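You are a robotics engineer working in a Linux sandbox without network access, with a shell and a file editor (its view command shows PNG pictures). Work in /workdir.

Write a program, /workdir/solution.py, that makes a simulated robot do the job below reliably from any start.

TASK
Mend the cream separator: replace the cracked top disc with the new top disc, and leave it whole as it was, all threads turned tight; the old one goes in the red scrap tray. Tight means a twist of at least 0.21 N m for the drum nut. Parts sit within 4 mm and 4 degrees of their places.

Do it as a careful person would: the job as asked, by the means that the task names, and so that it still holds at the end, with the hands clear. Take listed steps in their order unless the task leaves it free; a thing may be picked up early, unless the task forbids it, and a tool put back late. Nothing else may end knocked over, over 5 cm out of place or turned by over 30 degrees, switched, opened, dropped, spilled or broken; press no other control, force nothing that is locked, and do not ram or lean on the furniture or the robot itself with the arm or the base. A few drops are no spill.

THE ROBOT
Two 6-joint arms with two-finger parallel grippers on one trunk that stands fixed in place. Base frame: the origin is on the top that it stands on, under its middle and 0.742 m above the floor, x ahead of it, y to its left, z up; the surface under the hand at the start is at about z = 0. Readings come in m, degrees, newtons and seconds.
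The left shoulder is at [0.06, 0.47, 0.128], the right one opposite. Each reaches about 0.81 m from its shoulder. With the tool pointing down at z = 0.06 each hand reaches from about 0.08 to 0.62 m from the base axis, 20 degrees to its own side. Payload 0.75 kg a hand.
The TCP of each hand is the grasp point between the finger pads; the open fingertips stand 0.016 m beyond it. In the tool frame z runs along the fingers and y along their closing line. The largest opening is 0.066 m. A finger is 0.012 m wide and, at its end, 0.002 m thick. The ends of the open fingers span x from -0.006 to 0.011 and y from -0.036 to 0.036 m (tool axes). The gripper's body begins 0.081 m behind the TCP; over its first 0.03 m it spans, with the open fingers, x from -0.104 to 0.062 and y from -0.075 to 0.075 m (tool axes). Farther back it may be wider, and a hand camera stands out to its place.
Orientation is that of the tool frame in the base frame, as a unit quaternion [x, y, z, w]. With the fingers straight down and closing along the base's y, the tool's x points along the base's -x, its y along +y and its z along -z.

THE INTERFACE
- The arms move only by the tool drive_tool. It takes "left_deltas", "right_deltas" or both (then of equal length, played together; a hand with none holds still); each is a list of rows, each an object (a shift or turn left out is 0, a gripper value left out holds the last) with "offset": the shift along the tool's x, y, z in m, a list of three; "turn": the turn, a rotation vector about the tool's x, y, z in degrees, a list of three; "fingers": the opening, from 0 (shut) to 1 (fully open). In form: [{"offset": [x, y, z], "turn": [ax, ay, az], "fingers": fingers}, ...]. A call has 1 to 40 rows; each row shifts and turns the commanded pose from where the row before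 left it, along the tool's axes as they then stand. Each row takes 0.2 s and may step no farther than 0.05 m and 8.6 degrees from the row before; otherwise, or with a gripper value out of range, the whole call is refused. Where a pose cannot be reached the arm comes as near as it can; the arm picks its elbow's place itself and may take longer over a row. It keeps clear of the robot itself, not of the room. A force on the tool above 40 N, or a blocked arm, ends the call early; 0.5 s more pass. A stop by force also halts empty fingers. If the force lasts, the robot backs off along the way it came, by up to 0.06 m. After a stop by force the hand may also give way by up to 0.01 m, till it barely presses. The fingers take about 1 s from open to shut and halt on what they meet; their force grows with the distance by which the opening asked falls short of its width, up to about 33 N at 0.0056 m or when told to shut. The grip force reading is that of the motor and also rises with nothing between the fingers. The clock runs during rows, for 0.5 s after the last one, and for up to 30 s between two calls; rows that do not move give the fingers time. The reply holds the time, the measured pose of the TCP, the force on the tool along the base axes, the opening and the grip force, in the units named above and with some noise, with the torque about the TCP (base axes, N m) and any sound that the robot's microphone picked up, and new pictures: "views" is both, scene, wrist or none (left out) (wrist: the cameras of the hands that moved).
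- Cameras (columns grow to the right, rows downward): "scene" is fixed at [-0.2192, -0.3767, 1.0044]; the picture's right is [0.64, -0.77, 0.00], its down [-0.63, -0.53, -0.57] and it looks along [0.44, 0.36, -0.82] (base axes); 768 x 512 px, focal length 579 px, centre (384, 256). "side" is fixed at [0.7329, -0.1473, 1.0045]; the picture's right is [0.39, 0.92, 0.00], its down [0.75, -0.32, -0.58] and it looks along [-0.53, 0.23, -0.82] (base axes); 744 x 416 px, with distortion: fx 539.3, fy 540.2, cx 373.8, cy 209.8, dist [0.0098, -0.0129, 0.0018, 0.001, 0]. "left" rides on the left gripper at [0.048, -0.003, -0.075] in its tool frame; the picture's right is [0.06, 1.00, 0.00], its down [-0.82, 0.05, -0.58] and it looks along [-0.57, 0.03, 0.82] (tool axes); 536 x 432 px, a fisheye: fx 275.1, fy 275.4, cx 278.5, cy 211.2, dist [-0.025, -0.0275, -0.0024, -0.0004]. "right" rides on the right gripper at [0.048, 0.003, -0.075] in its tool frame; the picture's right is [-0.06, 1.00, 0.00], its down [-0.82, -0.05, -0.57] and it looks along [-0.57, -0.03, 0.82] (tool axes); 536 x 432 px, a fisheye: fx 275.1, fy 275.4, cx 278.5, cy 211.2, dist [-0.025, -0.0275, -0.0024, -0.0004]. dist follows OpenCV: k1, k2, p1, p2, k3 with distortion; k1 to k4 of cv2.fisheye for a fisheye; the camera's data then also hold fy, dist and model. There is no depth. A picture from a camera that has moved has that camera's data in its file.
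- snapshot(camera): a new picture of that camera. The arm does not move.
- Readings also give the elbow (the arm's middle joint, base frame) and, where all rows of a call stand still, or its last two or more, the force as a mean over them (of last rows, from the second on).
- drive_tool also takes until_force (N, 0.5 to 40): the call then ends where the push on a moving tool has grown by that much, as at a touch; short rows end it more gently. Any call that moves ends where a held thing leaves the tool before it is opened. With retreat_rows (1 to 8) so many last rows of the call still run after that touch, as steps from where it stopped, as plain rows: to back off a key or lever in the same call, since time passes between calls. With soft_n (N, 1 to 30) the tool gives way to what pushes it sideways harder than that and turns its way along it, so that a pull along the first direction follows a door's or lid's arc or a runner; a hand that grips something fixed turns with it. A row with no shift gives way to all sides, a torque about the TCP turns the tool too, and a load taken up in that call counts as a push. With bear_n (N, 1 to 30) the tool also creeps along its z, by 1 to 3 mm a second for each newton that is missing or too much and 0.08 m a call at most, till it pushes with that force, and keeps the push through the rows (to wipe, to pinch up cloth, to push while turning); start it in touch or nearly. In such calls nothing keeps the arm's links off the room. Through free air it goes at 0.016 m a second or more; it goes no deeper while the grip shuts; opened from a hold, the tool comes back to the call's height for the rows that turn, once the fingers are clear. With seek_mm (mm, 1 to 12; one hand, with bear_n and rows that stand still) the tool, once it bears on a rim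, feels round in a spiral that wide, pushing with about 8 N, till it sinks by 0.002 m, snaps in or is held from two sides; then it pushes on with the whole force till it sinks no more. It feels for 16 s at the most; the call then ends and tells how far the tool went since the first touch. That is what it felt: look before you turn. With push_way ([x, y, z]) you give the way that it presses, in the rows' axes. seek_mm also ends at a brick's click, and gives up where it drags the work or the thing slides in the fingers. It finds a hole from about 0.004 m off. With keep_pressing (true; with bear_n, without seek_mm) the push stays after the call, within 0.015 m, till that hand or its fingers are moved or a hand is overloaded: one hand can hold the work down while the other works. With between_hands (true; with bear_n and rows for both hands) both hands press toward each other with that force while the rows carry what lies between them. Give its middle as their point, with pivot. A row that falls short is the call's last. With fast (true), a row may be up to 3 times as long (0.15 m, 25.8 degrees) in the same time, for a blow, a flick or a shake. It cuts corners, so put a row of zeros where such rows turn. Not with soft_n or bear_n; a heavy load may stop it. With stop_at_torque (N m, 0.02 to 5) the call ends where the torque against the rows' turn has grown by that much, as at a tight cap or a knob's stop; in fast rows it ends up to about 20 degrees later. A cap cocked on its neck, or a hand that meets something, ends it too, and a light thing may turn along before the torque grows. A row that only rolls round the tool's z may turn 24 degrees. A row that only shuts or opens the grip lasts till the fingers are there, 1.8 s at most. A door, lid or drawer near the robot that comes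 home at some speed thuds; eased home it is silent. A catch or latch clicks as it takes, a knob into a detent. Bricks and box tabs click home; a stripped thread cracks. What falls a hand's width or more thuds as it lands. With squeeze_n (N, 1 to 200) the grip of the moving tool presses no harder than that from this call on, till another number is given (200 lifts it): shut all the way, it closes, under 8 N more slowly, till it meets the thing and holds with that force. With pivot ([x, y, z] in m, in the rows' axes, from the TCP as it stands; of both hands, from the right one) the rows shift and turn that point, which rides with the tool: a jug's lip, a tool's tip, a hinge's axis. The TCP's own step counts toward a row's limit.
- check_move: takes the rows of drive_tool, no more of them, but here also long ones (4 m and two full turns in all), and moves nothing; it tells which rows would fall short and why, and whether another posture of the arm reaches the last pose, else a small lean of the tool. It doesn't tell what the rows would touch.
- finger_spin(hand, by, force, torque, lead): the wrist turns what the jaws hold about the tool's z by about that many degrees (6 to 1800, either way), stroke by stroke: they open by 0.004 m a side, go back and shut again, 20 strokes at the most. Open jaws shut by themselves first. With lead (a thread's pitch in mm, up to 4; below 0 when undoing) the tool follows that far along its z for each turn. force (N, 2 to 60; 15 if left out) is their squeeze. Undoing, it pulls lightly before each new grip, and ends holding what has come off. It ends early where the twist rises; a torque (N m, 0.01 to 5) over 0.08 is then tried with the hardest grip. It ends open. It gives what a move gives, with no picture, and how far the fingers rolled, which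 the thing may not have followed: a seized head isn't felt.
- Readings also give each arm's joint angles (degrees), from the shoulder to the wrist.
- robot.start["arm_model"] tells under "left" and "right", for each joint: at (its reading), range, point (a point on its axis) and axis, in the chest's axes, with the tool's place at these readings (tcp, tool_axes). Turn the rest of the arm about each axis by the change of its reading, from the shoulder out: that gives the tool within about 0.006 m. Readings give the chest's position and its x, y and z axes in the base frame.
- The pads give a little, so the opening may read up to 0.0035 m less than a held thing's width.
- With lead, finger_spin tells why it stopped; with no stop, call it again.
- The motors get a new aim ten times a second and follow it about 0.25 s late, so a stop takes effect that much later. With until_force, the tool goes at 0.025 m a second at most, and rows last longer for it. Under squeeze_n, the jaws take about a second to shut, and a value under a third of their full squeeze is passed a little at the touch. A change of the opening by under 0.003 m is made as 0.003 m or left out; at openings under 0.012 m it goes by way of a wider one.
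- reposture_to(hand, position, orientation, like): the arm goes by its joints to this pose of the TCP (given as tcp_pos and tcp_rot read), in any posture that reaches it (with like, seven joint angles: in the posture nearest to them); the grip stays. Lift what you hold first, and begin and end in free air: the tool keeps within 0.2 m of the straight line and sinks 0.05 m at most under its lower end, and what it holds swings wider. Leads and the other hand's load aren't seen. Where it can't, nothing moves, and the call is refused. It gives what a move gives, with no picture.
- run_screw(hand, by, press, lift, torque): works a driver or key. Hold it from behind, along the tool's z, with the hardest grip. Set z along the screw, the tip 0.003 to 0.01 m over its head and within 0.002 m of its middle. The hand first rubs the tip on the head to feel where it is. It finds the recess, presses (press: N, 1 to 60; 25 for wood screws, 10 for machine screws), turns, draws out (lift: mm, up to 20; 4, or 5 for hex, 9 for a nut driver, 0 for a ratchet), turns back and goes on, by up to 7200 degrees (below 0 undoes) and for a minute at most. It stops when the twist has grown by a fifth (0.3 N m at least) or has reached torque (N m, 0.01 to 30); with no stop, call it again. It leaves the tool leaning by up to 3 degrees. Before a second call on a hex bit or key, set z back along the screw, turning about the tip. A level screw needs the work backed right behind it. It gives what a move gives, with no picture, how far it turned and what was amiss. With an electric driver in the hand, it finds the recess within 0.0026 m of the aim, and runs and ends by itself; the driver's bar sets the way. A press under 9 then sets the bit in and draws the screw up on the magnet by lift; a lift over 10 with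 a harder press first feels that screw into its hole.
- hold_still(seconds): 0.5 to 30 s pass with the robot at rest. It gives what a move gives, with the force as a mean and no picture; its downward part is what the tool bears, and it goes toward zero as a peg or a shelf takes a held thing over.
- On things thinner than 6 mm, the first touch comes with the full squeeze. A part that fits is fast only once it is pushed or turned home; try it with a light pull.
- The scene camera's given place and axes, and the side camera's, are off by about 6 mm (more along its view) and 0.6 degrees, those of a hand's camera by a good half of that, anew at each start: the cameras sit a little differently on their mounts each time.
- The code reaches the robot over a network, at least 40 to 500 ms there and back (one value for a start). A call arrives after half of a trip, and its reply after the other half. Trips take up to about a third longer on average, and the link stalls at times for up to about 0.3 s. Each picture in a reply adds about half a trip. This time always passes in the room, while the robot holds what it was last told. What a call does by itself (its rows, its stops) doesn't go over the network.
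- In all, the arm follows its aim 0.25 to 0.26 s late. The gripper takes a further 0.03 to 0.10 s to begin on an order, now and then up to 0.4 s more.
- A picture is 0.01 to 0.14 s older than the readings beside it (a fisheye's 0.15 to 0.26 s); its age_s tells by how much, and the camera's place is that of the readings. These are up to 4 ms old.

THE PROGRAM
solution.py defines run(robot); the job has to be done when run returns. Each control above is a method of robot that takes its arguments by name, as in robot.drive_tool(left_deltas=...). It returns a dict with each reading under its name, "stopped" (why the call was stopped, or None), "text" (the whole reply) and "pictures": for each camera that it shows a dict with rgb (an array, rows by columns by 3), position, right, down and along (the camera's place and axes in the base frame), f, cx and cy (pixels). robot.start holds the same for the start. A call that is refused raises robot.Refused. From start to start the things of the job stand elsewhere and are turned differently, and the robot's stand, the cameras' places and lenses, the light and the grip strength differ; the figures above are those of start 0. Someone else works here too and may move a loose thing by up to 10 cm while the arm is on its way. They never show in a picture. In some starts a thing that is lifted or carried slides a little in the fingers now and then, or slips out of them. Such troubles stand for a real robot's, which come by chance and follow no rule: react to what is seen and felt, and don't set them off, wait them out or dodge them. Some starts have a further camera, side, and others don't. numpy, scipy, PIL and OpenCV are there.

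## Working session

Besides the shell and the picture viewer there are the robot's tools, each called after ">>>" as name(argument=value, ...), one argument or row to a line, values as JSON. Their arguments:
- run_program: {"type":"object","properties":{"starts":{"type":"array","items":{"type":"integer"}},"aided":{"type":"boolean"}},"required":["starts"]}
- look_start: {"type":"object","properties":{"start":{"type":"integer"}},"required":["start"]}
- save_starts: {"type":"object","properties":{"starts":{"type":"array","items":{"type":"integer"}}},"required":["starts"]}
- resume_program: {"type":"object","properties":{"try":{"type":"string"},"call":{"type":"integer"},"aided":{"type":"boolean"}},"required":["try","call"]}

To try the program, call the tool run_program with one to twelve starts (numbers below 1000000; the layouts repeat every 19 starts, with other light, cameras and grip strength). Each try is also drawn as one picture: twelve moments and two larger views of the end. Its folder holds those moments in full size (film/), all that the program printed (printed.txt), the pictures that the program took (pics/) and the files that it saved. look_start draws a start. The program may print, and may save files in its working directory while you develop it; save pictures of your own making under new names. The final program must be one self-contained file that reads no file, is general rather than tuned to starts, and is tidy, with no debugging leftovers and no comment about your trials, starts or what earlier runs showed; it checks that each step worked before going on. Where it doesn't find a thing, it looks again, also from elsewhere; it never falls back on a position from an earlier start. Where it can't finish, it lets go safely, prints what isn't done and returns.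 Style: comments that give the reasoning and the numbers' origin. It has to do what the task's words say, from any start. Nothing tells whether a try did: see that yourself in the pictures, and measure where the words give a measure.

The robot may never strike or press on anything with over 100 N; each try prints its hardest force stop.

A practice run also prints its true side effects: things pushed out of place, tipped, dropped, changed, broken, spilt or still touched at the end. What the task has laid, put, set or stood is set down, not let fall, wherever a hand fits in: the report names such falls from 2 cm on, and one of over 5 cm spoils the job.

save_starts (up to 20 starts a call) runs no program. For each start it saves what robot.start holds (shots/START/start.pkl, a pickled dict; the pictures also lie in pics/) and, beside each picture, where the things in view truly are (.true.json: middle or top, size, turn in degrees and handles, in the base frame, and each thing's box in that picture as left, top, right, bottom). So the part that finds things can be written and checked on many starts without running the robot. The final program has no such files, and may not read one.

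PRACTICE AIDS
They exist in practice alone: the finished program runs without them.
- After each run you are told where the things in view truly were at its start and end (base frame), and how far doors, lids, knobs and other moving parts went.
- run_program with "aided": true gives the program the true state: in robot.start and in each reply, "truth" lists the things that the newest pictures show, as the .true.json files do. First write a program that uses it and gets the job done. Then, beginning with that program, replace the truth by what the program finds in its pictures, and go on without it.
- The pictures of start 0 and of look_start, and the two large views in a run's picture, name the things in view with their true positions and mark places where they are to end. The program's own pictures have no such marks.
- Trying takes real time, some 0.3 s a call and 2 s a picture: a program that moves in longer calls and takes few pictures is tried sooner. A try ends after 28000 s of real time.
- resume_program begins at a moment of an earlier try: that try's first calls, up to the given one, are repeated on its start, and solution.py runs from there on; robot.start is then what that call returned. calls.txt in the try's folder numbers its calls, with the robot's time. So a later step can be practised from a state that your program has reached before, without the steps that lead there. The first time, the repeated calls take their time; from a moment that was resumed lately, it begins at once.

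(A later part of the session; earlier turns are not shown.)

View /workdir/v/d.png

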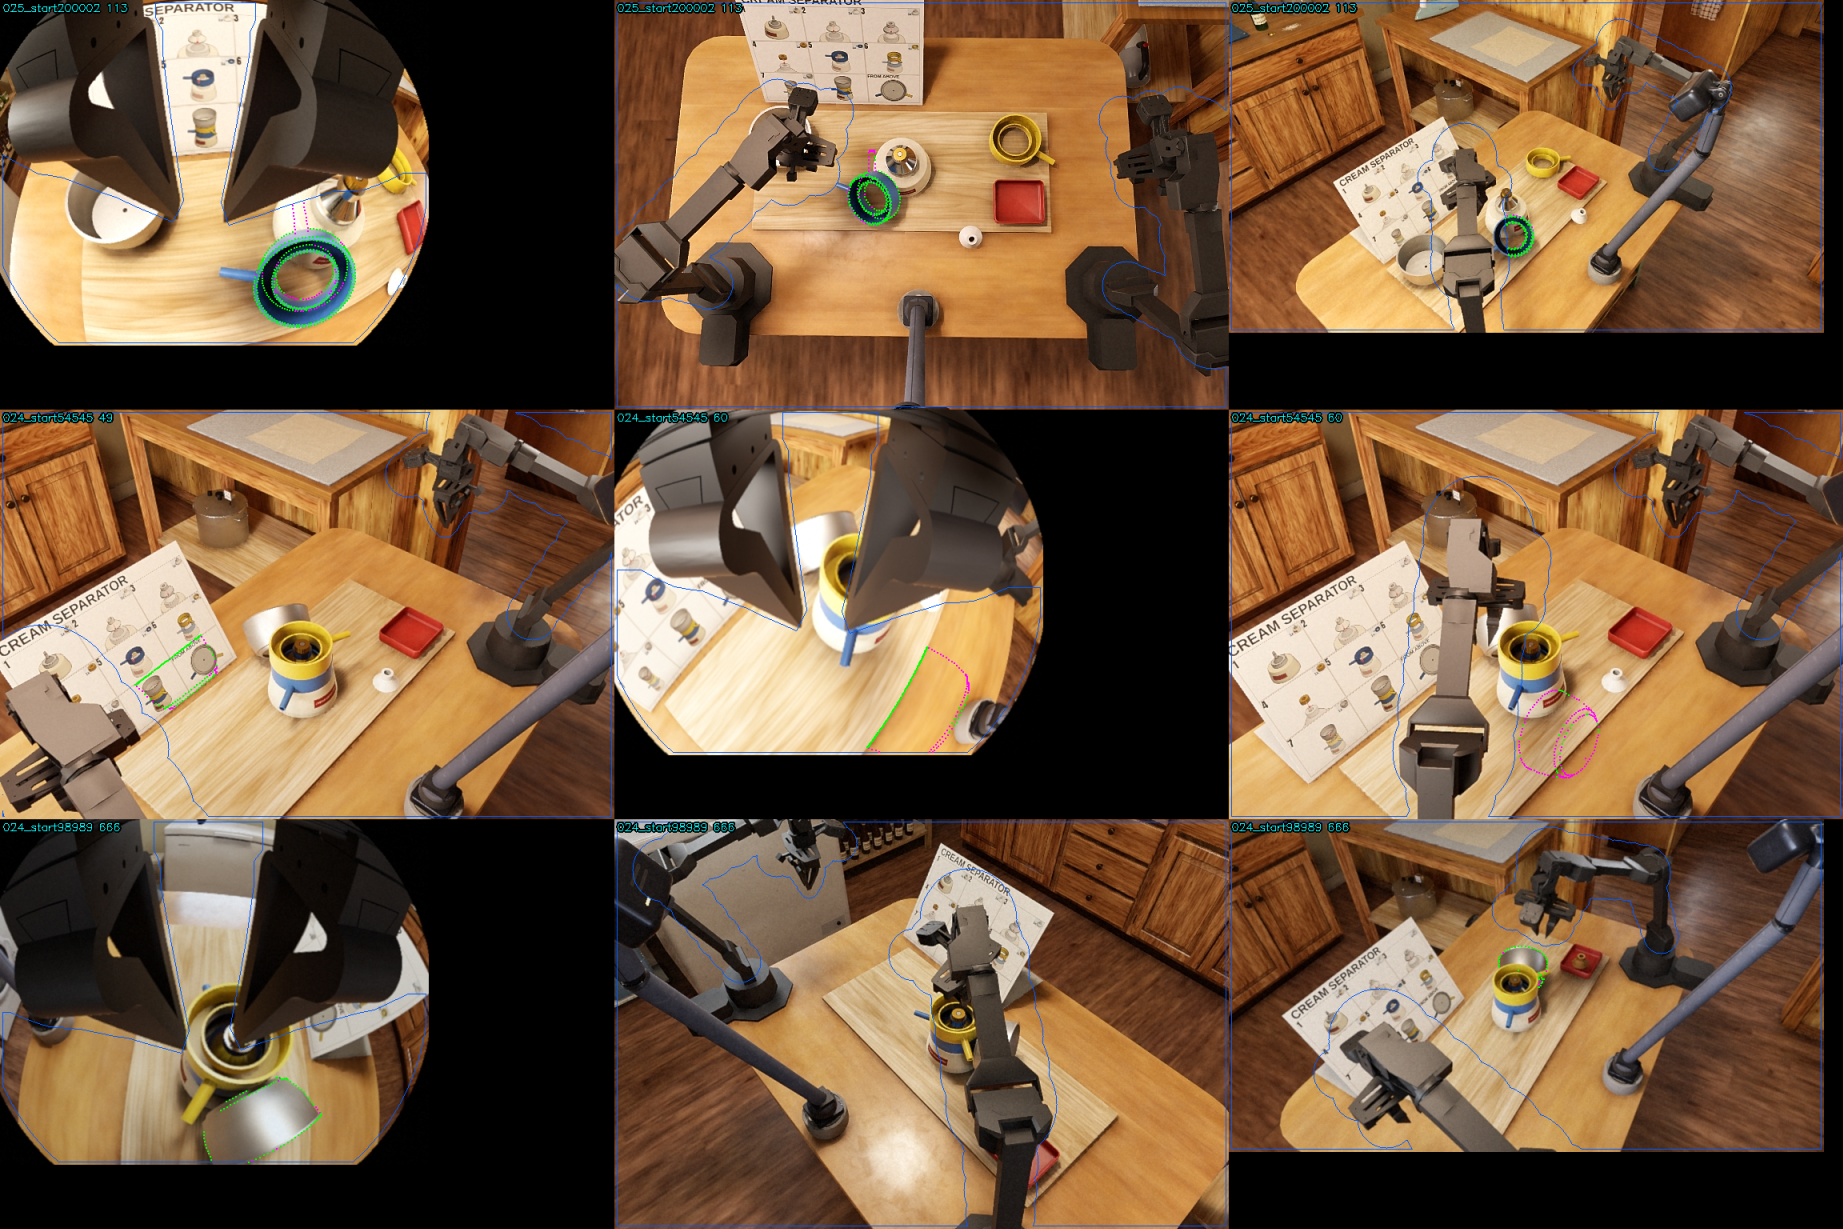

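```bash
cd /workdir; ls; wc -l src/*.py; cat build.sh; ls cases dev; ls runs | tail -15
```

```text
build.sh
cases
dev
final.py
pics
runs
shots
solution.py
src
src_015
src_016
src_019
src_023
src_025
start0
v
  184 src/a_geometry.py
  317 src/b_sight.py
   71 src/c_parts.py
  223 src/d_arm.py
  297 src/e_scene.py
  112 src/f_plan.py
  467 src/g_job.py
 1671 total
#!/bin/sh
# build.sh [final | DROP NOSIDE]
cd /workdir; cat src/*.py > final.py
if [ "$1" = final ]; then cp final.py solution.py; else cat final.py dev/wrap.py > solution.py; printf "_DROP=${1:-0}\n_NOSIDE=${2:-0}\n" >> solution.py; fi
python -c "import ast;ast.parse(open('solution.py').read())"; wc -l final.py
cases:
lost_023_start21212.pkl
lost_024_start18.pkl
lost_024_start32323.pkl
lost_024_start4120.pkl
lost_024_start43434.pkl
lost_024_start54545.pkl
lost_024_start6001.pkl
lost_024_start654321.pkl
lost_024_start76767.pkl
lost_024_start7777.pkl
lost_024_start8123.pkl
lost_024_start9042.pkl
lost_024_start98989.pkl
tilt_024_start54545.pkl
tilt_024_start98989.pkl
tilt_025_start200002.pkl
wide.pkl

dev:
base0.py
base1.py
bench0.py
bench1.py
bench2.py
bundle.py
cases.py
dump.py
e1.py
e10.py
e11.py
e2.py
e3.py
e4.py
e5.py
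e6.py
e7.py
e8.py
e9.py
ed.py
eng0.py
finger.pkl
fitfinger.py
hist.py
lg.sh
lib.py
lost.py
lost2.py
matches.py
mont.py
mount.pkl
moves.pkl
moves.py
offs.py
ortho.py
replay.py
t1.py
t10.py
t11.py
t12.py
t13.py
t14.py
t15.py
t2.pkl
t2.py
t3.py
t4.pkl
t4.py
t5.py
t6.py
t7.py
t8.py
t9.py
vis0.py
wrap.py
zoom.py
024_start8123
024_start9042
024_start98989
025_start200001
025_start200002
025_start200003
025_start200004
025_start200005
025_start200006
025_start200007
025_start200008
025_start200009
025_start200010
025_start200011
025_start200012
```

```bash
cd /workdir; cat src/a_geometry.py src/b_sight.py
```

```text
from collections import Counter, namedtuple
from contextlib import suppress
from functools import partial
from types import SimpleNamespace

import cv2
import numpy as np
from scipy.linalg import block_diag
from scipy.spatial.transform import Rotation

MM = 0.001
DEG = np.pi / 180
UP = np.array([0.0, 0.0, 1.0])


class Mishap(Exception):
    """A step didn't work out, but may do so at another attempt."""


# ------------------------------------------------------------------ rigid motions

def pose(at=(0, 0, 0), turn=(0, 0, 0)):
    """A 4 x 4 pose from a place and a rotation (a vector in radians, or a matrix)."""
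    T = np.eye(4)
    T[:3, :3] = turn if np.ndim(turn) == 2 else Rotation.from_rotvec(np.array(turn, float)).as_matrix()
    T[:3, 3] = at
    return T


def inverse(T):
    return pose(-T[:3, :3].T @ T[:3, 3], T[:3, :3].T)


def carry(T, points):
    return np.asarray(points) @ T[:3, :3].T + T[:3, 3]


def turn_of(T):
    return Rotation.from_matrix(T[:3, :3]).as_rotvec()


def unit(v):
    return v / (np.linalg.norm(v, axis=-1, keepdims=True) + 1e-12)


def screw(twist):
    """The motion that a small twist (shift, then turn about the origin) leads to."""
    shift, turn = twist[:3], twist[3:]
    swirl = np.cross(turn, shift)
    return pose(shift + swirl / 2 + np.cross(turn, swirl) / 6, turn)


def adjoint(T):
    """Rewrites a twist given in the frame T in the axes of T's parent."""
    A = np.zeros((6, 6))
    A[:3, :3] = A[3:, 3:] = T[:3, :3]
    A[:3, 3:] = np.cross(T[:3, 3], T[:3, :3].T).T
    return A


def raised(T, height, way=UP):
    return pose(height * way) @ T


def lifted(T, height):
    """Poses moved straight up or down to these heights."""
    T = np.array(T)
    T[..., 2, 3] = height
    return T


def turns(step):
    """Poses that go all round the upright in steps of so many degrees."""
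    return np.array([pose(turn=angle * DEG * UP) for angle in range(0, 360, step)])


def camera_pose(picture):
    axes = np.array([picture["right"], picture["down"], picture["along"]], float).T
    return pose(picture["position"], Rotation.from_matrix(axes).as_matrix())


def heading_of(T):
    return np.arctan2(T[1, 0] - T[0, 1], T[0, 0] + T[1, 1])


def tilt_of(T):
    return np.arccos(np.clip(T[2, 2], -1, 1))


def levelled(T, height):
    """The pose stood upright at that height, with the same heading."""
    return pose((*T[:2, 3], height), heading_of(T) * UP)


def spread(side, up, tilt, spin, about=(0, 0, 0)):
    """The covariance of a pose, from standard deviations in mm and in degrees about a point."""
    A = adjoint(pose(about))
    return A @ np.diag(np.square([side * MM, side * MM, up * MM, tilt * DEG, tilt * DEG, spin * DEG])) @ A.T


def crowding(gap, wanted):
    """A cost that sets in where a gap is less than wanted, and is infinite where there is none."""
    return np.where(gap > 0, 4 * np.square(np.maximum(1 - gap / wanted, 0)), np.inf)


# ------------------------------------------------------------------ shapes

class Lathe:
    """A solid of revolution. Its outline lists (radius, height) in mm with the solid on the
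    left, and how well the circle at that corner and the flank after it show in a picture."""

    def __init__(self, outline, place=np.eye(4)):
        outline = np.array(outline, float)
        self.corners = np.vstack([outline[:, :2], outline[:1, :2]]) * MM
        self.circles, self.flanks = outline[:, 2], outline[:, 3]
        self.place = place

    def contour(self, eye, gap):
        """Points, tangents and weights of the edges as seen from the eye, about gap apart,
        and for each a way off the surface, from where its visibility is tested."""
        eye = carry(inverse(self.place), eye)
        runs = np.diff(self.corners, axis=0)
        normals = unit(runs[:, ::-1] * [1, -1])
        rows = []
        for i, (r, z) in enumerate(self.corners[:-1]):
            if self.circles[i]:
                angles = np.linspace(0, 2 * np.pi, int(np.clip(6.3 * r / gap, 10, 160)), endpoint=False)
                out = unit(normals[i - 1] + normals[i])
                rows += [(a, r, z, 0, 1, 0, *out, self.circles[i], i, 0) for a in angles]
            # A flank's silhouette lies where its normal is square to the line of sight.
            count = int(np.linalg.norm(runs[i]) / gap)
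            if self.flanks[i] and normals[i, 0] > 0.05:
                side = (r - normals[i, 1] / normals[i, 0] * (eye[2] - z)) / np.hypot(*eye[:2])
                if abs(side) < 0.97:
                    along = unit(runs[i])
                    rows += [(np.arctan2(eye[1], eye[0]) + sign * np.arccos(side), *(self.corners[i] + t * runs[i]),
                              along[0], 0, along[1], *normals[i], self.flanks[i], i, t)
                             for t in (np.arange(count) + 0.5) / max(count, 1) for sign in (1, -1)]
        rows = np.array(rows).reshape(-1, 11)
        radial = np.c_[np.cos(rows[:, 0]), np.sin(rows[:, 0]), 0 * rows[:, 0]]
        points = radial * rows[:, 1:2] + UP * rows[:, 2:3]
        tangents = radial * rows[:, 3:4] + np.cross(UP, radial) * rows[:, 4:5] + UP * rows[:, 5:6]
        outward = radial * rows[:, 6:7] + UP * rows[:, 7:8]
        R = self.place[:3, :3]
        return carry(self.place, points), tangents @ R.T, rows[:, 8], outward @ R.T

    def hides(self, points, eye):
        """Whether the way from each point to the eye passes through one of the outline's cones."""
        back = inverse(self.place)
        P = carry(back, points)
        E = carry(back, eye) - P
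        r, z = self.corners[:-1].T
        dr, dz = np.diff(self.corners, axis=0).T
        dz = np.where(np.abs(dz) < 2e-5, 2e-5, dz)
        start, rise = r + dr / dz * (P[:, 2:] - z), dr / dz * E[:, 2:]
        a = np.sum(E[:, :2] ** 2, 1)[:, None] - rise ** 2
        b = np.sum(P[:, :2] * E[:, :2], 1)[:, None] - start * rise
        c = np.sum(P[:, :2] ** 2, 1)[:, None] - start ** 2
        square = b * b - a * c
        hidden = np.zeros(len(P), bool)
        for sign in (1, -1):
            t = (sign * np.sqrt(np.maximum(square, 0)) - b) / a
            share = (P[:, 2:] + t * E[:, 2:] - z) / dz
            hidden |= np.any((square > 0) & (t > 0) & (t < 1) & (share >= 0) & (share <= 1), 1)
        return hidden


class Wire:
    """A line of edges through corners given in mm. It hides nothing."""

    def __init__(self, corners, weight=1.0, closed=True):
        self.corners = np.array(list(corners) + list(corners[:1]) * closed) * MM
        self.weight = weight

    def contour(self, eye, gap):
        runs = np.diff(self.corners, axis=0)
        ends = np.r_[0, np.cumsum(np.linalg.norm(runs, axis=1))]
        marks = np.arange(gap / 2, ends[-1], gap)
        i = np.searchsorted(ends, marks) - 1
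        points = self.corners[i] + unit(runs[i]) * (marks - ends[i])[:, None]
        return points, unit(runs[i]), np.full(len(i), self.weight), unit(eye - points)

    def hides(self, points, eye):
        return np.zeros(len(points), bool)


# ------------------------------------------------------------------ where things are believed to be

class Frame:
    """A pose relative to a parent (or to the room), with its error as a part of the belief."""

    def __init__(self, belief, local, covariance, parent=None):
        self.belief, self.local, self.parent = belief, local, parent
        self.index = belief.add(self, covariance)

    def pose(self):
        return self.local if self.parent is None else self.parent.pose() @ self.local

    def jacobian(self):
        """The twist of this frame in the room per unit of each of the belief's errors."""
        J = np.zeros((6, len(self.belief.covariance))) if self.parent is None else self.parent.jacobian()
        J[:, self.index] += adjoint(self.pose())
        return J

    def rides_on(self, frame):
        return self is frame or self.parent is not None and self.parent.rides_on(frame)

    def correct(self, error):
        self.local = self.local @ screw(error)

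    def loosen(self, covariance):
        """Admits that the frame may have moved by that much, in its own axes."""
        self.belief.covariance[self.index, self.index] += covariance

    def reset(self, local, covariance, parent=None):
        """Forgets all that was known of the pose."""
        self.local, self.parent = local, parent
        self.belief.covariance[self.index] = self.belief.covariance[:, self.index] = 0
        self.loosen(covariance)

    def hand_to(self, parent, turn=np.eye(4)):
        """From now on the frame rides with this parent, turned in itself if asked. Its place and doubt stay."""
        T, before = self.pose() @ turn, self.jacobian()
        self.parent, self.local = parent, T if parent is None else inverse(parent.pose()) @ T
        change = np.eye(len(self.belief.covariance))
        change[self.index] += adjoint(inverse(T)) @ (before - self.jacobian())
        self.belief.covariance = change @ self.belief.covariance @ change.T


class Part(Frame):
    """A thing on the table. Its frame lies in the middle of its foot, z up along its axis. Its
    body and its pipe, if any, can be fitted by themselves. Until it is found it is kept far
    below the floor, where it hides nothing."""

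    def __init__(self, belief, name, body, pipes=()):
        super().__init__(belief, np.eye(4), np.zeros((6, 6)))
        self.name, self.shapes = name, [*body, *pipes]
        self.body, self.pipe = (SimpleNamespace(pose=self.pose, jacobian=self.jacobian, shapes=shapes)
                                for shapes in (body, pipes))
        belief.parts.append(self)
        self.forget()

    def forget(self):
        self.reset(pose(-9 * UP), np.zeros((6, 6)))

    def found(self):
        return self.pose()[2, 3] > -1


class Belief:
    """One Kalman filter over the errors of arms, cameras and parts. Every picture ties some of
    them together, so the arms are calibrated while the parts are measured."""

    def __init__(self):
        self.frames, self.parts, self.covariance = [], [], np.zeros((0, 0))

    def add(self, frame, covariance):
        index = slice(len(self.covariance), len(self.covariance) + len(covariance))
        self.frames.append(frame)
        self.covariance = np.pad(self.covariance, (0, len(covariance)))
        self.covariance[index, index] = covariance
        return index

    def correct(self, errors):
        for frame in self.frames:
            frame.correct(errors[frame.index])

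    def save(self):
        return self.covariance.copy(), [(frame.local.copy(), frame.parent) for frame in self.frames]

    def restore(self, saved):
        self.covariance = saved[0].copy()
        for frame, (local, parent) in zip(self.frames, saved[1]):
            frame.local, frame.parent = local.copy(), parent


# ------------------------------------------------------------------ pictures

class View:
    """One picture with its lens and the frame of its camera."""

    BINS = 8        # edges are sorted by their direction into so many bins

    def __init__(self, picture, camera):
        self.camera, self.rgb = camera, picture["rgb"]
        self.focal = np.array([picture["f"], picture.get("fy", picture["f"])])
        self.centre = np.array([picture["cx"], picture["cy"]]) - 0.5      # pixel centres are whole numbers here
        self.fisheye = picture.get("model") == "fisheye"
        self.lens = np.array(picture.get("dist", np.zeros(5)), float)
        self.image = cv2.GaussianBlur(self.rgb.astype(np.float32), (0, 0), 0.7)
        self.open = np.zeros(self.rgb.shape[:2], np.uint8)       # 1 where the room can be seen
        self.open[3:-3, 3:-3] = 1
        self.glare = cv2.erode(np.uint8(self.rgb.min(2) > 240), np.ones((5, 5)))     # 1 where all is burnt out white
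        self.nearness = {}

    def project(self, points):
        """The pixels of points given in the camera's axes."""
        x, y, z = np.moveaxis(points, -1, 0)
        k = self.lens
        if self.fisheye:
            r = np.hypot(x, y) + 1e-12
            angle = np.minimum(np.arctan2(r, z), 1.35)           # the lens's polynomial folds back beyond
            s = angle * angle
            scale = angle * (1 + s * (k[0] + s * (k[1] + s * (k[2] + s * k[3])))) / r
            u, v = x * scale, y * scale
        else:
            x, y = (np.clip(c / np.maximum(z, MM), -1.5, 1.5) for c in (x, y))
            s = x * x + y * y
            scale = 1 + s * (k[0] + s * (k[1] + s * k[4]))
            u = x * scale + 2 * k[2] * x * y + k[3] * (s + 2 * x * x)
            v = y * scale + 2 * k[3] * x * y + k[2] * (s + 2 * y * y)
        return np.stack([u, v], -1) * self.focal + self.centre

    def pixels(self, points):
        return self.project(carry(inverse(self.camera.pose()), points))

    def read(self, layer, pixels, *first):
        """The values of a map at these pixels; beyond the picture, those of its border."""
        height, width = layer.shape[-2:]
        column = np.clip(pixels[..., 0] + 0.5, 0, width - 1).astype(int)
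        row = np.clip(pixels[..., 1] + 0.5, 0, height - 1).astype(int)
        return layer[(*first, row, column)]

    def clear(self, points, parts):
        """Whether none of these parts stands between each point and the camera."""
        eye, seen = self.camera.pose()[:3, 3], np.ones(len(points), bool)
        for part in parts:
            back = inverse(part.pose())
            for shape in part.shapes:
                seen[seen] = ~shape.hides(carry(back, points[seen]), carry(back, eye))
        return seen

    def colours(self, points):
        """The logarithms of red, green and blue at these points; NaN where a body hides them."""
        pixels = self.pixels(points)
        seen = self.clear(points, [part.body for part in self.camera.belief.parts]) & (self.read(self.open, pixels) > 0)
        return np.where(seen, np.log(self.read(self.image.transpose(2, 0, 1), pixels, slice(None)) + 20), np.nan).T

    def edge_map(self, blur):
        """For each direction, how much nearer to such an edge a pixel is than those around it.
        Taking off the surroundings keeps busy patches, like the leaflet, from attracting a fit."""
        if not self.nearness:
            even = 100 * np.log(self.image + 60)                 # lifts the edges in the shade
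            dx, dy = cv2.Sobel(even, -1, 1, 0), cv2.Sobel(even, -1, 0, 1)
            edges = cv2.Canny((4 * dx).astype(np.int16), (4 * dy).astype(np.int16), 40, 75, L2gradient=True) > 0
            way = np.arctan2(np.sum(2 * dx * dy, 2), np.sum(dx * dx - dy * dy, 2)) / (2 * np.pi) * self.BINS
            apart = [np.abs((way - b + self.BINS / 2) % self.BINS - self.BINS / 2) for b in range(self.BINS)]
            self.nearness[0] = [cv2.distanceTransform(np.uint8(~(edges & (a < 0.9) & (self.open > 0))), cv2.DIST_L2, 3)
                                for a in apart]
        if blur not in self.nearness:
            near = [np.exp(-0.5 * np.square(d / blur)) for d in self.nearness[0]]
            self.nearness[blur] = np.array([(n - 0.7 * cv2.blur(n, (41, 41))) * self.open for n in near])
        return self.nearness[blur]

    def snap(self, pixels, normals, sigma):
        """For each pixel: how far along its normal the likeliest edge lies, and how well that matches, from 0 to 1."""
        steps = np.arange(-np.ceil(2.5 * sigma) - 1, np.ceil(2.5 * sigma) + 1.1, 0.5)
        line = pixels[:, None] + steps[:, None] * normals[:, None]
        colours = 0
        for aside in (-1.5, 0, 1.5):                             # a mean along the edge quiets the grain
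            grid = np.float32(line + aside * (normals[:, None, ::-1] * [1, -1]))
            colours = colours + cv2.remap(self.image, grid[..., 0], grid[..., 1], cv2.INTER_CUBIC) / 3
        slope = np.linalg.norm(colours[:, 2:] - colours[:, :-2], axis=2)
        before, here, after = slope[:, :-2], slope[:, 1:-1], slope[:, 2:]
        peak = (here >= before) & (here > after)
        offsets = steps[2:-2] + peak * 0.25 * (before - after) / np.minimum(before - 2 * here + after, -1e-6)
        faint = 0.03 * (colours[:, 2:-2].mean(2) + 60)           # the slope that grain and wood alone give
        sure = peak * here ** 2 / (here ** 2 + faint ** 2) * (0.6 + 0.4 * here / (here.max(1)[:, None] + 1e-6))
        match = sure * np.exp(-0.5 * np.square(offsets / sigma))
        return offsets[np.arange(len(pixels)), match.argmax(1)], match.max(1)


class Outline:
    """The edges of some parts as one view ought to show them."""

    def __init__(self, view, parts, spacing=4.0):
        camera = view.camera.pose()
        eye, pieces = camera[:3, 3], []
        for number, part in enumerate(parts):
            T = part.pose()
            gap = spacing * np.linalg.norm(T[:3, 3] + 0.03 * T[:3, 2] - eye) / view.focal[0]
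            for shape in part.shapes:
                points, tangents, weights, outward = shape.contour(carry(inverse(T), eye), gap)
                pieces.append((carry(T, points), tangents @ T[:3, :3].T, weights, outward @ T[:3, :3].T,
                               np.full(len(points), number)))
        points, tangents, weights, outward, owners = map(np.concatenate, zip(*pieces))
        # The test starts a little toward the eye, or a foot that is believed a hair too low would sink from sight.
        seen = view.clear(points + 0.4 * MM * outward + 1.5 * MM * unit(eye - points), view.camera.belief.parts)
        self.points, self.owners = points[seen], owners[seen]
        local = carry(inverse(camera), self.points)
        self.pixels = view.project(local)
        self.weights = weights[seen] * (1 - 0.8 * view.read(view.glare, self.pixels))
        # How a pixel moves with its point, and from that the edge's normal in the picture.
        self.slopes = np.stack([view.project(local + 1e-5 * axis) - self.pixels for axis in camera[:3, :3]], 2) / 1e-5
        self.normals = unit(np.einsum("nij,nj->ni", self.slopes, tangents[seen]))[:, ::-1] * [1, -1]
        self.bins = np.round(np.arctan2(*self.normals.T[::-1]) / np.pi * View.BINS).astype(int) % View.BINS
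        self.open = view.read(view.open, self.pixels) > 0


class Fit:
    """Fits the edges of some parts to one view. All poses that the belief allows are written as
    a vector z of independent unit errors; z is searched by sampling and then polished."""

    def __init__(self, view, parts):
        self.view, self.parts, self.belief = view, parts, view.camera.belief
        relative = np.vstack([part.jacobian() - view.camera.jacobian() for part in parts])
        values, vectors = np.linalg.eigh(relative @ self.belief.covariance @ relative.T)
        self.errors = self.belief.covariance @ relative.T @ (vectors[:, values > 1e-11] / np.sqrt(values[values > 1e-11]))
        self.twists = (relative @ self.errors).reshape(len(parts), 6, -1)
        self.start = [frame.local.copy() for frame in self.belief.frames]
        self.z = np.zeros(self.errors.shape[1])
        self.eye = np.eye(len(self.z))

    def set(self, z):
        for frame, local in zip(self.belief.frames, self.start):
            frame.local = local.copy()
        self.belief.correct(self.errors @ z)
        self.z = z

    def motion(self, outline):
        """How the outline's points move with z."""
        twists = self.twists[outline.owners]
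        return twists[:, :3] + np.cross(twists[:, 3:], outline.points[:, :, None], axis=1)

    def guesses(self, dice):
        """The six likeliest values of z that lie apart, by a search that narrows from 8 to 2 px.
        At each blur it varies only those ways that move the outline enough to show."""
        outline = Outline(self.view, self.parts)
        near = np.flatnonzero(np.linalg.norm(outline.pixels - self.view.centre, axis=1) < 400)
        if len(near) < 12:
            return [self.z]
        some = near[::len(near) // 160 + 1]
        motion = self.motion(outline)[some]
        flow = outline.slopes[some] @ motion
        _, sizes, ways = np.linalg.svd(np.concatenate(flow) / np.sqrt(len(some)), full_matrices=False)     # sizes in px
        if np.linalg.norm(sizes) < 1.5:
            return [self.z]
        camera = self.view.camera.pose()
        points = carry(inverse(camera), outline.points[some] - motion @ self.z)
        motion = np.concatenate(camera[:3, :3].T @ motion @ ways.T)
        weights = 40 * outline.weights[some] / outline.weights[some].sum()
        blurs = (8, 8, 4, 4, 2, 2) if np.linalg.norm(sizes) > 6 else (4, 2, 2)
        tries = np.vstack([ways @ self.z, 1.4 * dice.normal(size=(3000, len(sizes))) * (sizes > 0.2 * blurs[0])])
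        for blur in blurs:
            pixels = self.view.project(np.float32(points + (tries @ motion.T).reshape(len(tries), -1, 3)))
            scores = self.view.read(self.view.edge_map(blur), pixels, outline.bins[some]) @ weights
            left, best = tries[np.argsort(0.2 * np.sum(tries ** 2, 1) - scores)], []
            while len(left) and len(best) < 30:
                best.append(left[0])
                left = left[np.linalg.norm((left - left[0]) * sizes, axis=1) > 0.8 * blur]
            jitter = (sizes > 0.2 * blur) / np.sqrt(3 + np.square(sizes / (0.4 * blur)))
            tries = np.vstack([best, np.repeat(best, 30, 0) + dice.normal(size=(30 * len(best), len(sizes))) * jitter])
        return best[:6] @ ways

    def polish(self, z, sigmas):
        """Gauss-Newton steps from z. Returns how well the result fits."""
        self.set(z)
        outline = Outline(self.view, self.parts)
        shown = outline.open
        pixels, normals, owners = outline.pixels[shown], outline.normals[shown], outline.owners[shown]
        flow = (outline.slopes @ self.motion(outline))[shown]
        rows = np.einsum("ni,nij->nj", normals, flow)
        totals = np.bincount(owners, outline.weights[shown], len(self.parts))
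        # The errors of neighbouring points go together, so a part counts as 80 points at the most.
        weights = outline.weights[shown] / (1 + totals / 80)[owners]
        self.information, self.shown, self.support = 0 * self.eye, totals, 0 * totals
        if len(rows) < 8:
            return -np.inf
        for sigma in sigmas:
            offsets, match = self.view.snap(pixels + flow @ (z - self.z), normals, sigma)
            self.information = rows.T @ (rows * (weights * match)[:, None]) / 0.7 ** 2
            z = z + np.linalg.solve(self.eye + self.information, rows.T @ (weights * match * offsets) / 0.7 ** 2 - z)
        self.set(z)
        self.support = np.bincount(owners, outline.weights[shown] * match, len(self.parts)) / (totals + 1e-9)
        return np.sum(weights * (match - 0.25)) - 0.5 * z @ z

    def search(self):
        """The guesses move the outline as a whole, which is only right near by. So after a
        long way or a poor fit, they are made again from where the last round ended."""
        dice, best = np.random.default_rng(0), []
        for _ in range(3):
            origin = self.z
            results = best + [(self.polish(z, (2.5, 1.8, 1.2, 1.0)), self.z) for z in self.guesses(dice)]
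            self.score = self.polish(max(results, key=lambda result: result[0])[1], (1.5, 1.0, 1.0, 1.0))
            best = [(self.score, self.z)]
            if np.linalg.norm(self.z - origin) < (2.5 if self.match() > 0.72 else 1):
                break
        return self

    def match(self):
        """The share of the edges in view that the picture bears out."""
        return self.support @ self.shown / (self.shown.sum() + 1e-9)

    def accept(self):
        """Keeps the fit. Its doubt shrinks only as far as it convinces, so that a later picture can
        undo a false one. True fits mostly match by 0.7 to 0.9, false ones by less than 0.6."""
        known = np.clip((self.match() - 0.58) / 0.1, 0, 1) * (self.eye - np.linalg.inv(self.eye + self.information))
        self.belief.covariance = self.belief.covariance - self.errors @ known @ self.errors.T

    def reject(self):
        self.set(0 * self.z)
```

```bash
cd /workdir; cat src/c_parts.py src/d_arm.py
```

```text
# ------------------------------------------------------------------ the parts

def rounded(length, width, radius, height):
    """The corners of a rounded rectangle, in mm."""
    return [((length / 2 - radius) * np.sign(np.cos(middle)) + radius * np.cos(a),
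             (width / 2 - radius) * np.sign(np.sin(middle)) + radius * np.sin(a), height)
            for middle in np.radians([45, 135, 225, 315]) for a in middle + np.radians([-45, -15, 15, 45])]


def pipe(height):
    """A spout's pipe, which leaves its ring along x and droops by 6 degrees."""
    return Lathe([(5, 0, 0, 0), (8, 0, 0, 1), (6.5, 54.7, 1, 0), (5, 54.7, 0.5, 0)],
                 pose((61 * MM, 0, height * MM), (0, 96.3 * DEG, 0)))


DISC = Lathe([(7.7, 21, 0.3, 0), (25, 0, 0, 0), (29.3, 0, 1, 1), (13, 20, 0.3, 1), (13, 33, 1, 0), (7.7, 33, 1.5, 0)])
SHAPES = {
    "board": [Wire(rounded(320, 760, 1, 12), 0.5)],
    "base": [Lathe([(0, 0, 0, 0), (72.5, 0, 0.5, 0), (74, 12, 0, 1), (65, 67, 0, 0), (63.5, 70, 0.5, 0), (38, 70, 0.3, 0.6),
                    (38, 88.5, 0.6, 0), (36, 90, 0.6, 0), (23.3, 90, 1, 1), (8.8, 106, 0.3, 0), (6.7, 106, 0, 1), (6.7, 132, 0.5, 0),
                    (5.8, 132, 0, 1), (5.8, 143, 0, 0), (5, 144, 1, 0), (0, 144, 0, 0)])],
    "tray": [Wire(rounded(125, 110, 10, 28)), Wire(rounded(119, 104, 7, 4), 0.3), Wire(rounded(125, 110, 10, 0), 0.3)],
    "old disc": [DISC],
    "new disc": [DISC],
    "hood": [Lathe([(33, 0, 0, 0), (36, 0, 0.7, 0.5), (36, 8, 1, 0.5), (19, 27, 0.7, 0.5), (19, 42, 1, 0), (7.7, 42, 1, 0),
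                    (7.7, 38, 0.3, 0), (16, 38, 0, 0), (16, 26, 0, 0), (33, 7, 0, 0)])],
    "nut": [Lathe([(6, 0, 0, 0), (15, 0, 0.7, 0.7), (15, 12, 1, 0), (6, 12, 0.5, 0)])],
    "blue spout": [Lathe([(40, 0, 0.3, 0), (63, 0, 1, 1), (63, 40, 1, 0), (59, 40, 1, 0), (59, 4, 0.2, 0),
                          (43, 4, 0.2, 0), (43, 24, 0.7, 0), (40, 24, 0.7, 0)])],
    "yellow spout": [Lathe([(40, 7, 0.3, 0), (53, 7, 0, 0), (53, 0, 0, 0), (56, 0, 0.5, 0.5), (56, 7, 0, 0), (63, 7, 1, 1),
                            (63, 47, 1, 0), (59, 47, 1, 0), (59, 11, 0.2, 0), (43, 11, 0.2, 0), (43, 31, 0.7, 0),
                            (40, 31, 0.7, 0)])],
    "bowl": [Lathe([(0, 7, 0, 0), (53, 7, 0, 0), (53, 0, 0, 0), (56, 0, 0.5, 0.5), (56, 7, 0, 0), (63, 7, 0.7, 1), (72, 33, 0, 1),
                    (76.4, 75, 1, 0), (71.8, 75, 0.7, 0), (68, 33, 0, 0), (60, 10.6, 1, 0), (3.5, 10.6, 1.5, 0), (0, 10.6, 0, 0)])],
}
PIPES = {"blue spout": [pipe(14.6)], "yellow spout": [pipe(22.2)]}
# A pipe's colour: a mix of the logarithms of red, green and blue, and the value of it that wood
# and steel stay below. The pipes measure some 0.4 more.
TINTS = {"blue spout": ((-1, 0, 1), -0.05), "yellow spout": ((0, 1, -1), 0.55)}

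# Upright cylinders (x, y, top, radius) that cover each thing, the widest first.
COVER = {name: np.array(cylinders) * MM for name, cylinders in {
    "base": [(0, 0, 70, 74), (0, 0, 90, 38), (0, 0, 106, 23), (0, 0, 144, 7)],
    "old disc": [(0, 0, 8, 30), (0, 0, 20, 22), (0, 0, 33, 13)],
    "new disc": [(0, 0, 8, 30), (0, 0, 20, 22), (0, 0, 33, 13)],
    "hood": [(0, 0, 14, 36), (0, 0, 27, 28), (0, 0, 42, 19)],
    "nut": [(0, 0, 12, 15)],
    "blue spout": [(0, 0, 40, 63), (78, 0, 22, 14), (104, 0, 20, 14)],
    "yellow spout": [(0, 0, 47, 63), (78, 0, 30, 14), (104, 0, 27, 14)],
    "bowl": [(0, 0, 75, 77)],
    "tray": [(0, 0, 28, 55)] + [(x, y, 28, 42) for x in (-30, 30) for y in (-22.5, 22.5)],
}.items()}

# How each part is handled, in mm and degrees. The middle of the pads goes to 'radius' and 'height':
# the wide parts are pinched by their wall, the others by their neck. 'slope' tips the hand outward,
# by the wall's own slope and some 3 degrees for the sag of a thing held at one side. The bowl hides
# the separator from the hand's camera, unless that swings out past its rim by a 'lean'. The fingers
# come in at 'opening' and read 'width' on a good grip. From 'entry' above its seat downward the
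# part has little play, so there it is lined up before it goes on.
Handling = namedtuple("Handling", "radius height slope lean opening width entry")
HANDLING = {
    "bowl": Handling(73.3, 65.5, 9, -14, 22, 3, 12),
    "yellow spout": Handling(61, 40.5, 3, 0, 20, 3, 12),
    "blue spout": Handling(61, 33.5, 3, 0, 20, 3, 32),
    "nut": Handling(0, 12.5, 0, 0, 46, 28, 16),
    "hood": Handling(0, 39, 0, 0, 56, 37, 20),
    "old disc": Handling(0, 32, 0, 0, 46, 24, 37),
    "new disc": Handling(0, 32, 0, 0, 46, 24, 37),
}


# ------------------------------------------------------------------ the arms

TIP = np.array([3, 0, 15.5]) * MM       # the middle between the fingertips, in the tool frame
PAD = np.array([3, 0, 7]) * MM          # the middle of what the pads cover of a part
FULL_OPENING = 0.066
ROLL_LIMIT = 170 * DEG                  # the wrist rolls to 175 degrees

# The +y finger in mm, its y counted from half the opening, as measured in the hands' own pictures:
# its three sharpest edges, and a line round all of it that the camera sees.
FINGER_EDGES = [[(-1.2, 0.1, 14.5), (-22.8, 6.1, -44.4)], [(-1.5, -0.1, 15.1), (7.5, 0, 15.2)],
                [(8.9, 1.9, 15.3), (15.1, 15.5, -15.6)]]
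FINGER_SHADOW = np.array([(-19, 5, -59), (-27, 5, -52), (-23, 5, -44), (-1.5, -1, 16.5), (9.5, 2.5, 16.5),
                          (16, 17, -14.5), (25, 20, -38), (25, 29, -39), (28, 33, -50)]) * MM


class Arm(Frame):
    """A hand whose true pose is its reading, bent by errors that the pictures bring to light:
    six joint offsets, a shift of the arm's foot, and a rest that wanders as the arm moves.
    The sizes of these errors are those found by fitting pictures taken all over the table."""

    LASTING = np.square(np.r_[np.array([1.5, 0.6, 0.6, 3, 2, 3]) * DEG, [2 * MM] * 3])
    WANDER = spread(0.8, 0.8, 0.2, 0.25)

    def __init__(self, robot, belief, side):
        self.robot, self.side = robot, side
        self.held, self.wide = None, FULL_OPENING       # the part in the hand, and the opening that frees it
        model = robot.start["arm_model"][side]
        joints = np.array(model["point"])
        self.shoulder = joints[1] + robot.start["chest position"]
        self.upper, self.fore, self.hand = np.linalg.norm([joints[3] - joints[1], joints[5] - joints[3],
                                                           joints[5] - model["tcp"]], axis=1)
        self.home = self.poses(self.shoulder * [1, 0.92, 1] + [0.22, 0, 0.17], -UP, 0)
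        super().__init__(belief, np.zeros(15), block_diag(np.diag(self.LASTING), self.WANDER))
        self.reading, self.prior = None, belief.covariance[self.index, self.index].copy()
        self.take(robot.start)
        self.mount = inverse(self.reading) @ camera_pose(robot.start["pictures"][side])
        self.camera = Frame(belief, self.mount.copy(), spread(3, 4, 0.3, 0.3), self)

    # -- kinematics

    def posture(self, at, way):
        """Wrist, elbow and the axes of elbow, forearm and wrist for tools at 'at' that point
        along 'way', with the elbow up. Takes single vectors or arrays of them."""
        wrist = at - self.hand * way
        span = wrist - self.shoulder
        length = np.linalg.norm(span, axis=-1, keepdims=True)
        across = unit(np.cross(UP, span))
        along = np.minimum((length ** 2 + self.upper ** 2 - self.fore ** 2) / (2 * length), self.upper)
        elbow = self.shoulder + unit(span) * along + np.cross(unit(span), across) * np.sqrt(self.upper ** 2 - along ** 2)
        forearm = unit(wrist - elbow)
        return wrist, elbow, across, forearm, unit(np.cross(forearm, way))

    def roll(self, T):
        """The angle of the last joint for these tool poses."""
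        hinge = self.posture(T[..., :3, 3], T[..., :3, 2])[4]
        return np.arctan2(np.sum(np.cross(hinge, T[..., :3, 1]) * T[..., :3, 2], -1), np.sum(hinge * T[..., :3, 1], -1))

    def poses(self, at, way, roll):
        """The tool poses with these places, directions and angles of the last joint."""
        hinge, roll = self.posture(at, way)[4], np.asarray(roll)[..., None]
        closing = hinge * np.cos(roll) + np.cross(way, hinge) * np.sin(roll)
        T = np.zeros(closing.shape[:-1] + (4, 4))
        T[..., :3, :] = np.stack(np.broadcast_arrays(np.cross(closing, way), closing, way, at), -1)
        T[..., 3, 3] = 1
        return T

    def strain(self, T):
        """A cost for each tool pose: 0 where the arm is at ease, infinite where it can't go.
        The wrist bends to 126 degrees, and below 15 the forearm would whirl round."""
        wrist, _, _, forearm, _ = self.posture(T[..., :3, 3], T[..., :3, 2])
        spare = self.upper + self.fore - np.linalg.norm(wrist - self.shoulder, axis=-1)
        bend = np.arccos(np.clip(np.sum(forearm * T[..., :3, 2], -1), -1, 1)) / DEG
        roll = np.abs(self.roll(T))
        return (2 * crowding(np.minimum(spare - 4 * MM, 0.44 - spare), 45 * MM) + 0.3 * np.square(roll / 2)
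                + 3 * crowding(np.minimum(bend - 15, 124 - bend), 10) + 3 * crowding(ROLL_LIMIT - roll, 20 * DEG))

    def twists(self, reading):
        wrist, elbow, across, forearm, hinge = self.posture(reading[:3, 3], reading[:3, 2])
        axes = np.array([UP, across, across, forearm, hinge, reading[:3, 2]])
        through = np.array([self.shoulder, self.shoulder, elbow, wrist, wrist, wrist])
        return np.c_[np.r_[np.cross(through, axes).T, axes.T], np.eye(6, 3)]

    def truth(self, reading):
        return screw(self.twists(reading) @ self.local[:9]) @ reading @ screw(self.local[9:])

    def pose(self):
        return self.truth(self.reading)

    def jacobian(self):
        J = np.zeros((6, len(self.belief.covariance)))
        J[:, self.index] = np.c_[self.twists(self.reading), adjoint(self.pose())]
        return J

    def correct(self, error):
        self.local = self.local + error

    def register(self, reading):
        """Takes a new reading. The farther the hand has gone, the less the wandering error is known."""
        if self.reading is not None:
            step = inverse(self.reading) @ reading
            keep = np.exp(-np.linalg.norm(step[:3, 3]) / 0.15 - np.linalg.norm(turn_of(step)) / 2 - 0.01)
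            wander = slice(self.index.start + 9, self.index.stop)
            self.local[9:] *= keep
            self.belief.covariance[wander] *= keep
            self.belief.covariance[:, wander] *= keep
            self.belief.covariance[wander, wander] += (1 - keep ** 2) * self.WANDER
        self.reading = reading

    # -- motion

    def take(self, reply):
        self.register(pose(reply[self.side + "_tcp_pos"], Rotation.from_quat(reply[self.side + "_tcp_rot"]).as_matrix()))
        self.opening = reply[self.side + "_opening"]
        self.push = reply[self.side + "_wrist_force"][2]
        self.twist = -self.reading[:3, 2] @ reply[self.side + "_wrist_torque"]

    def at_home(self):
        return np.linalg.norm(self.pose()[:3, 3] - self.home[:3, 3]) < 0.04

    def has_lost(self):
        """Whether the fingers have shut much farther than the held part would let them."""
        width = HANDLING[self.held.name].width * MM if self.held else 0
        return self.held and self.opening < max(width - 6 * MM, 0.45 * width)

    def drive(self, rows, **stops):
        """Plays the rows. Returns whether all of them ran."""
        for first in range(0, len(rows), 40):
            try:
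                reply = self.robot.drive_tool(**{self.side + "_deltas": rows[first:first + 40]}, views="none", **stops)
            except self.robot.Refused as refusal:
                raise Mishap(f"a move was refused ({refusal})") from None
            self.take(reply)
            if self.has_lost():
                raise Mishap(f"the {self.held.name} has slipped out of the fingers")
            if reply["stopped"]:
                return False
        return True

    def line(self, start, end, count):
        """Poses along the straight line, rolling the way that the wrist's stops allow."""
        t = np.linspace(0, 1, count + 1)[:, None]
        return self.poses(start[:3, 3] * (1 - t) + end[:3, 3] * t, unit(start[:3, 2] * (1 - t) + end[:3, 2] * t),
                          self.roll(start) * (1 - t[:, 0]) + self.roll(end) * t[:, 0])

    def move(self, *targets, step=0.03, **stops):
        """Moves the true tool through these poses. The rows are laid from the reading on, so the
        joints' friction makes the hand fall short by some millimetres, but never overshoot."""
        rows, start = [], self.reading
        for target in targets:
            end = target
            for _ in range(3):
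                end = end @ inverse(self.truth(end)) @ target
            rough = self.line(start, end, 12)
            swing = 12 * max(np.linalg.norm(turn_of(inverse(a) @ b)) for a, b in zip(rough, rough[1:]))
            path = self.line(start, end, int(max(np.linalg.norm(end[:3, 3] - start[:3, 3]) / step, swing / (7 * DEG))) + 1)
            for a, b in zip(path, path[1:]):
                change = inverse(a) @ b
                rows.append({"offset": change[:3, 3].tolist(), "turn": (turn_of(change) / DEG).tolist()})
            start = end
        return self.drive(rows + [{}], **stops)

    def near(self, target, within, height, point):
        """Whether a point of the tool is that near its place, sideways and in height, and the tool is turned right."""
        miss = carry(target, point) - carry(self.pose(), point)
        return (np.linalg.norm(miss[:2]) < within and abs(miss[2]) < height
                and np.linalg.norm(turn_of(inverse(self.pose()) @ target)) < 1.5 * DEG)

    def settle(self, target, within, height, point=TIP):
        """Corrects until the tool is near the target. Shoulder and elbow break loose in jumps of
        up to 8 mm, mostly in height, so they go down gently and leave the last bit sideways to the wrist."""
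        for _ in range(8):
            if self.near(target, within, height, point):
                return
            now = self.pose()
            miss = carry(target, point) - carry(now, point)
            wrist = carry(now, -self.hand * UP)
            lever = carry(now, point) - wrist
            swung = pose(wrist, np.cross(lever, miss * [1, 1, 0]) / (lever @ lever)) @ pose(-wrist) @ now
            if self.near(target, 4 * MM, height, point) and np.linalg.norm(turn_of(inverse(swung) @ target)) < 1.3 * DEG:
                self.move(swung)
            elif miss[2] < -height:
                self.move(raised(target, height / 2), step=2 * MM, until_force=10)
            else:
                self.move(raised(target, -miss[2] * (abs(miss[2]) < height)), step=0.02)

    def lower(self, target, way=UP):
        """Goes gently down to a pose, from that way. Returns the height that is left where something bears
        the hand. A long way ends up to 12 mm too low, so it is aimed short. Friction reads as up to 7 N,
        so a touch takes 10. Pushing on would twist a part in the fingers, unless it is all but seated."""
        left, touches = (self.pose() - target)[:3, 3] @ way, 0
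        for _ in range(10):
            if left < 1.5 * MM or touches > (left < 6 * MM):
                break
            ran = self.move(raised(target, min(left / 2, 8 * MM) * (left > 10 * MM), way), step=2 * MM, until_force=10)
            left, touches = (self.pose() - target)[:3, 3] @ way, touches + (not ran or self.push > 12)
        return left

    def spin(self, angle, lead=0.0, step=20 * DEG, **stops):
        """Rolls the tool about its own axis, going ahead by 'lead' for each full turn."""
        count = int(abs(angle) / step) + 1
        row = {"turn": [0, 0, angle / count / DEG], "offset": [0, 0, lead * angle / count / (2 * np.pi)]}
        return self.drive([row] * count, **stops)

    def fingers(self, opening):
        self.wide = opening or self.wide
        self.drive([{"fingers": opening / FULL_OPENING}, {}])

    def balls(self, opening):
        """Balls (x, y, z, radius) in the tool frame that cover the fingers, the gripper's body and its camera."""
        half = opening / 2 / MM
        fingers = [(x, sign * (half + y), z, r) for sign in (1, -1)
                   for x, y, z, r in ((3, 1, 11, 6), (2, 6, -5, 12), (0, 11, -25, 20), (0, 15, -48, 28))]
        body = [(x, y, -106, 27) for x in (-80, -25, 40) for y in (-52, 0, 52)]
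        return np.array(fingers + body + [(60, 0, -90, 32), (0, 0, -160, 60), (0, 0, -210, 55)]) * MM

    def bulk(self):
        """Balls in the room that cover the whole arm with a margin, for blanking it out of pictures."""
        T, balls = self.pose(), self.balls(self.opening)
        wrist, elbow = self.posture(T[:3, 3], T[:3, 2])[:2]
        links = np.vstack([np.linspace(self.shoulder, elbow, 7), np.linspace(elbow, wrist, 7)])
        return np.r_[np.c_[carry(T, balls[:, :3]), balls[:, 3] + 20 * MM], np.c_[links, [0.06] * 7 + [0.08] * 7]]
```

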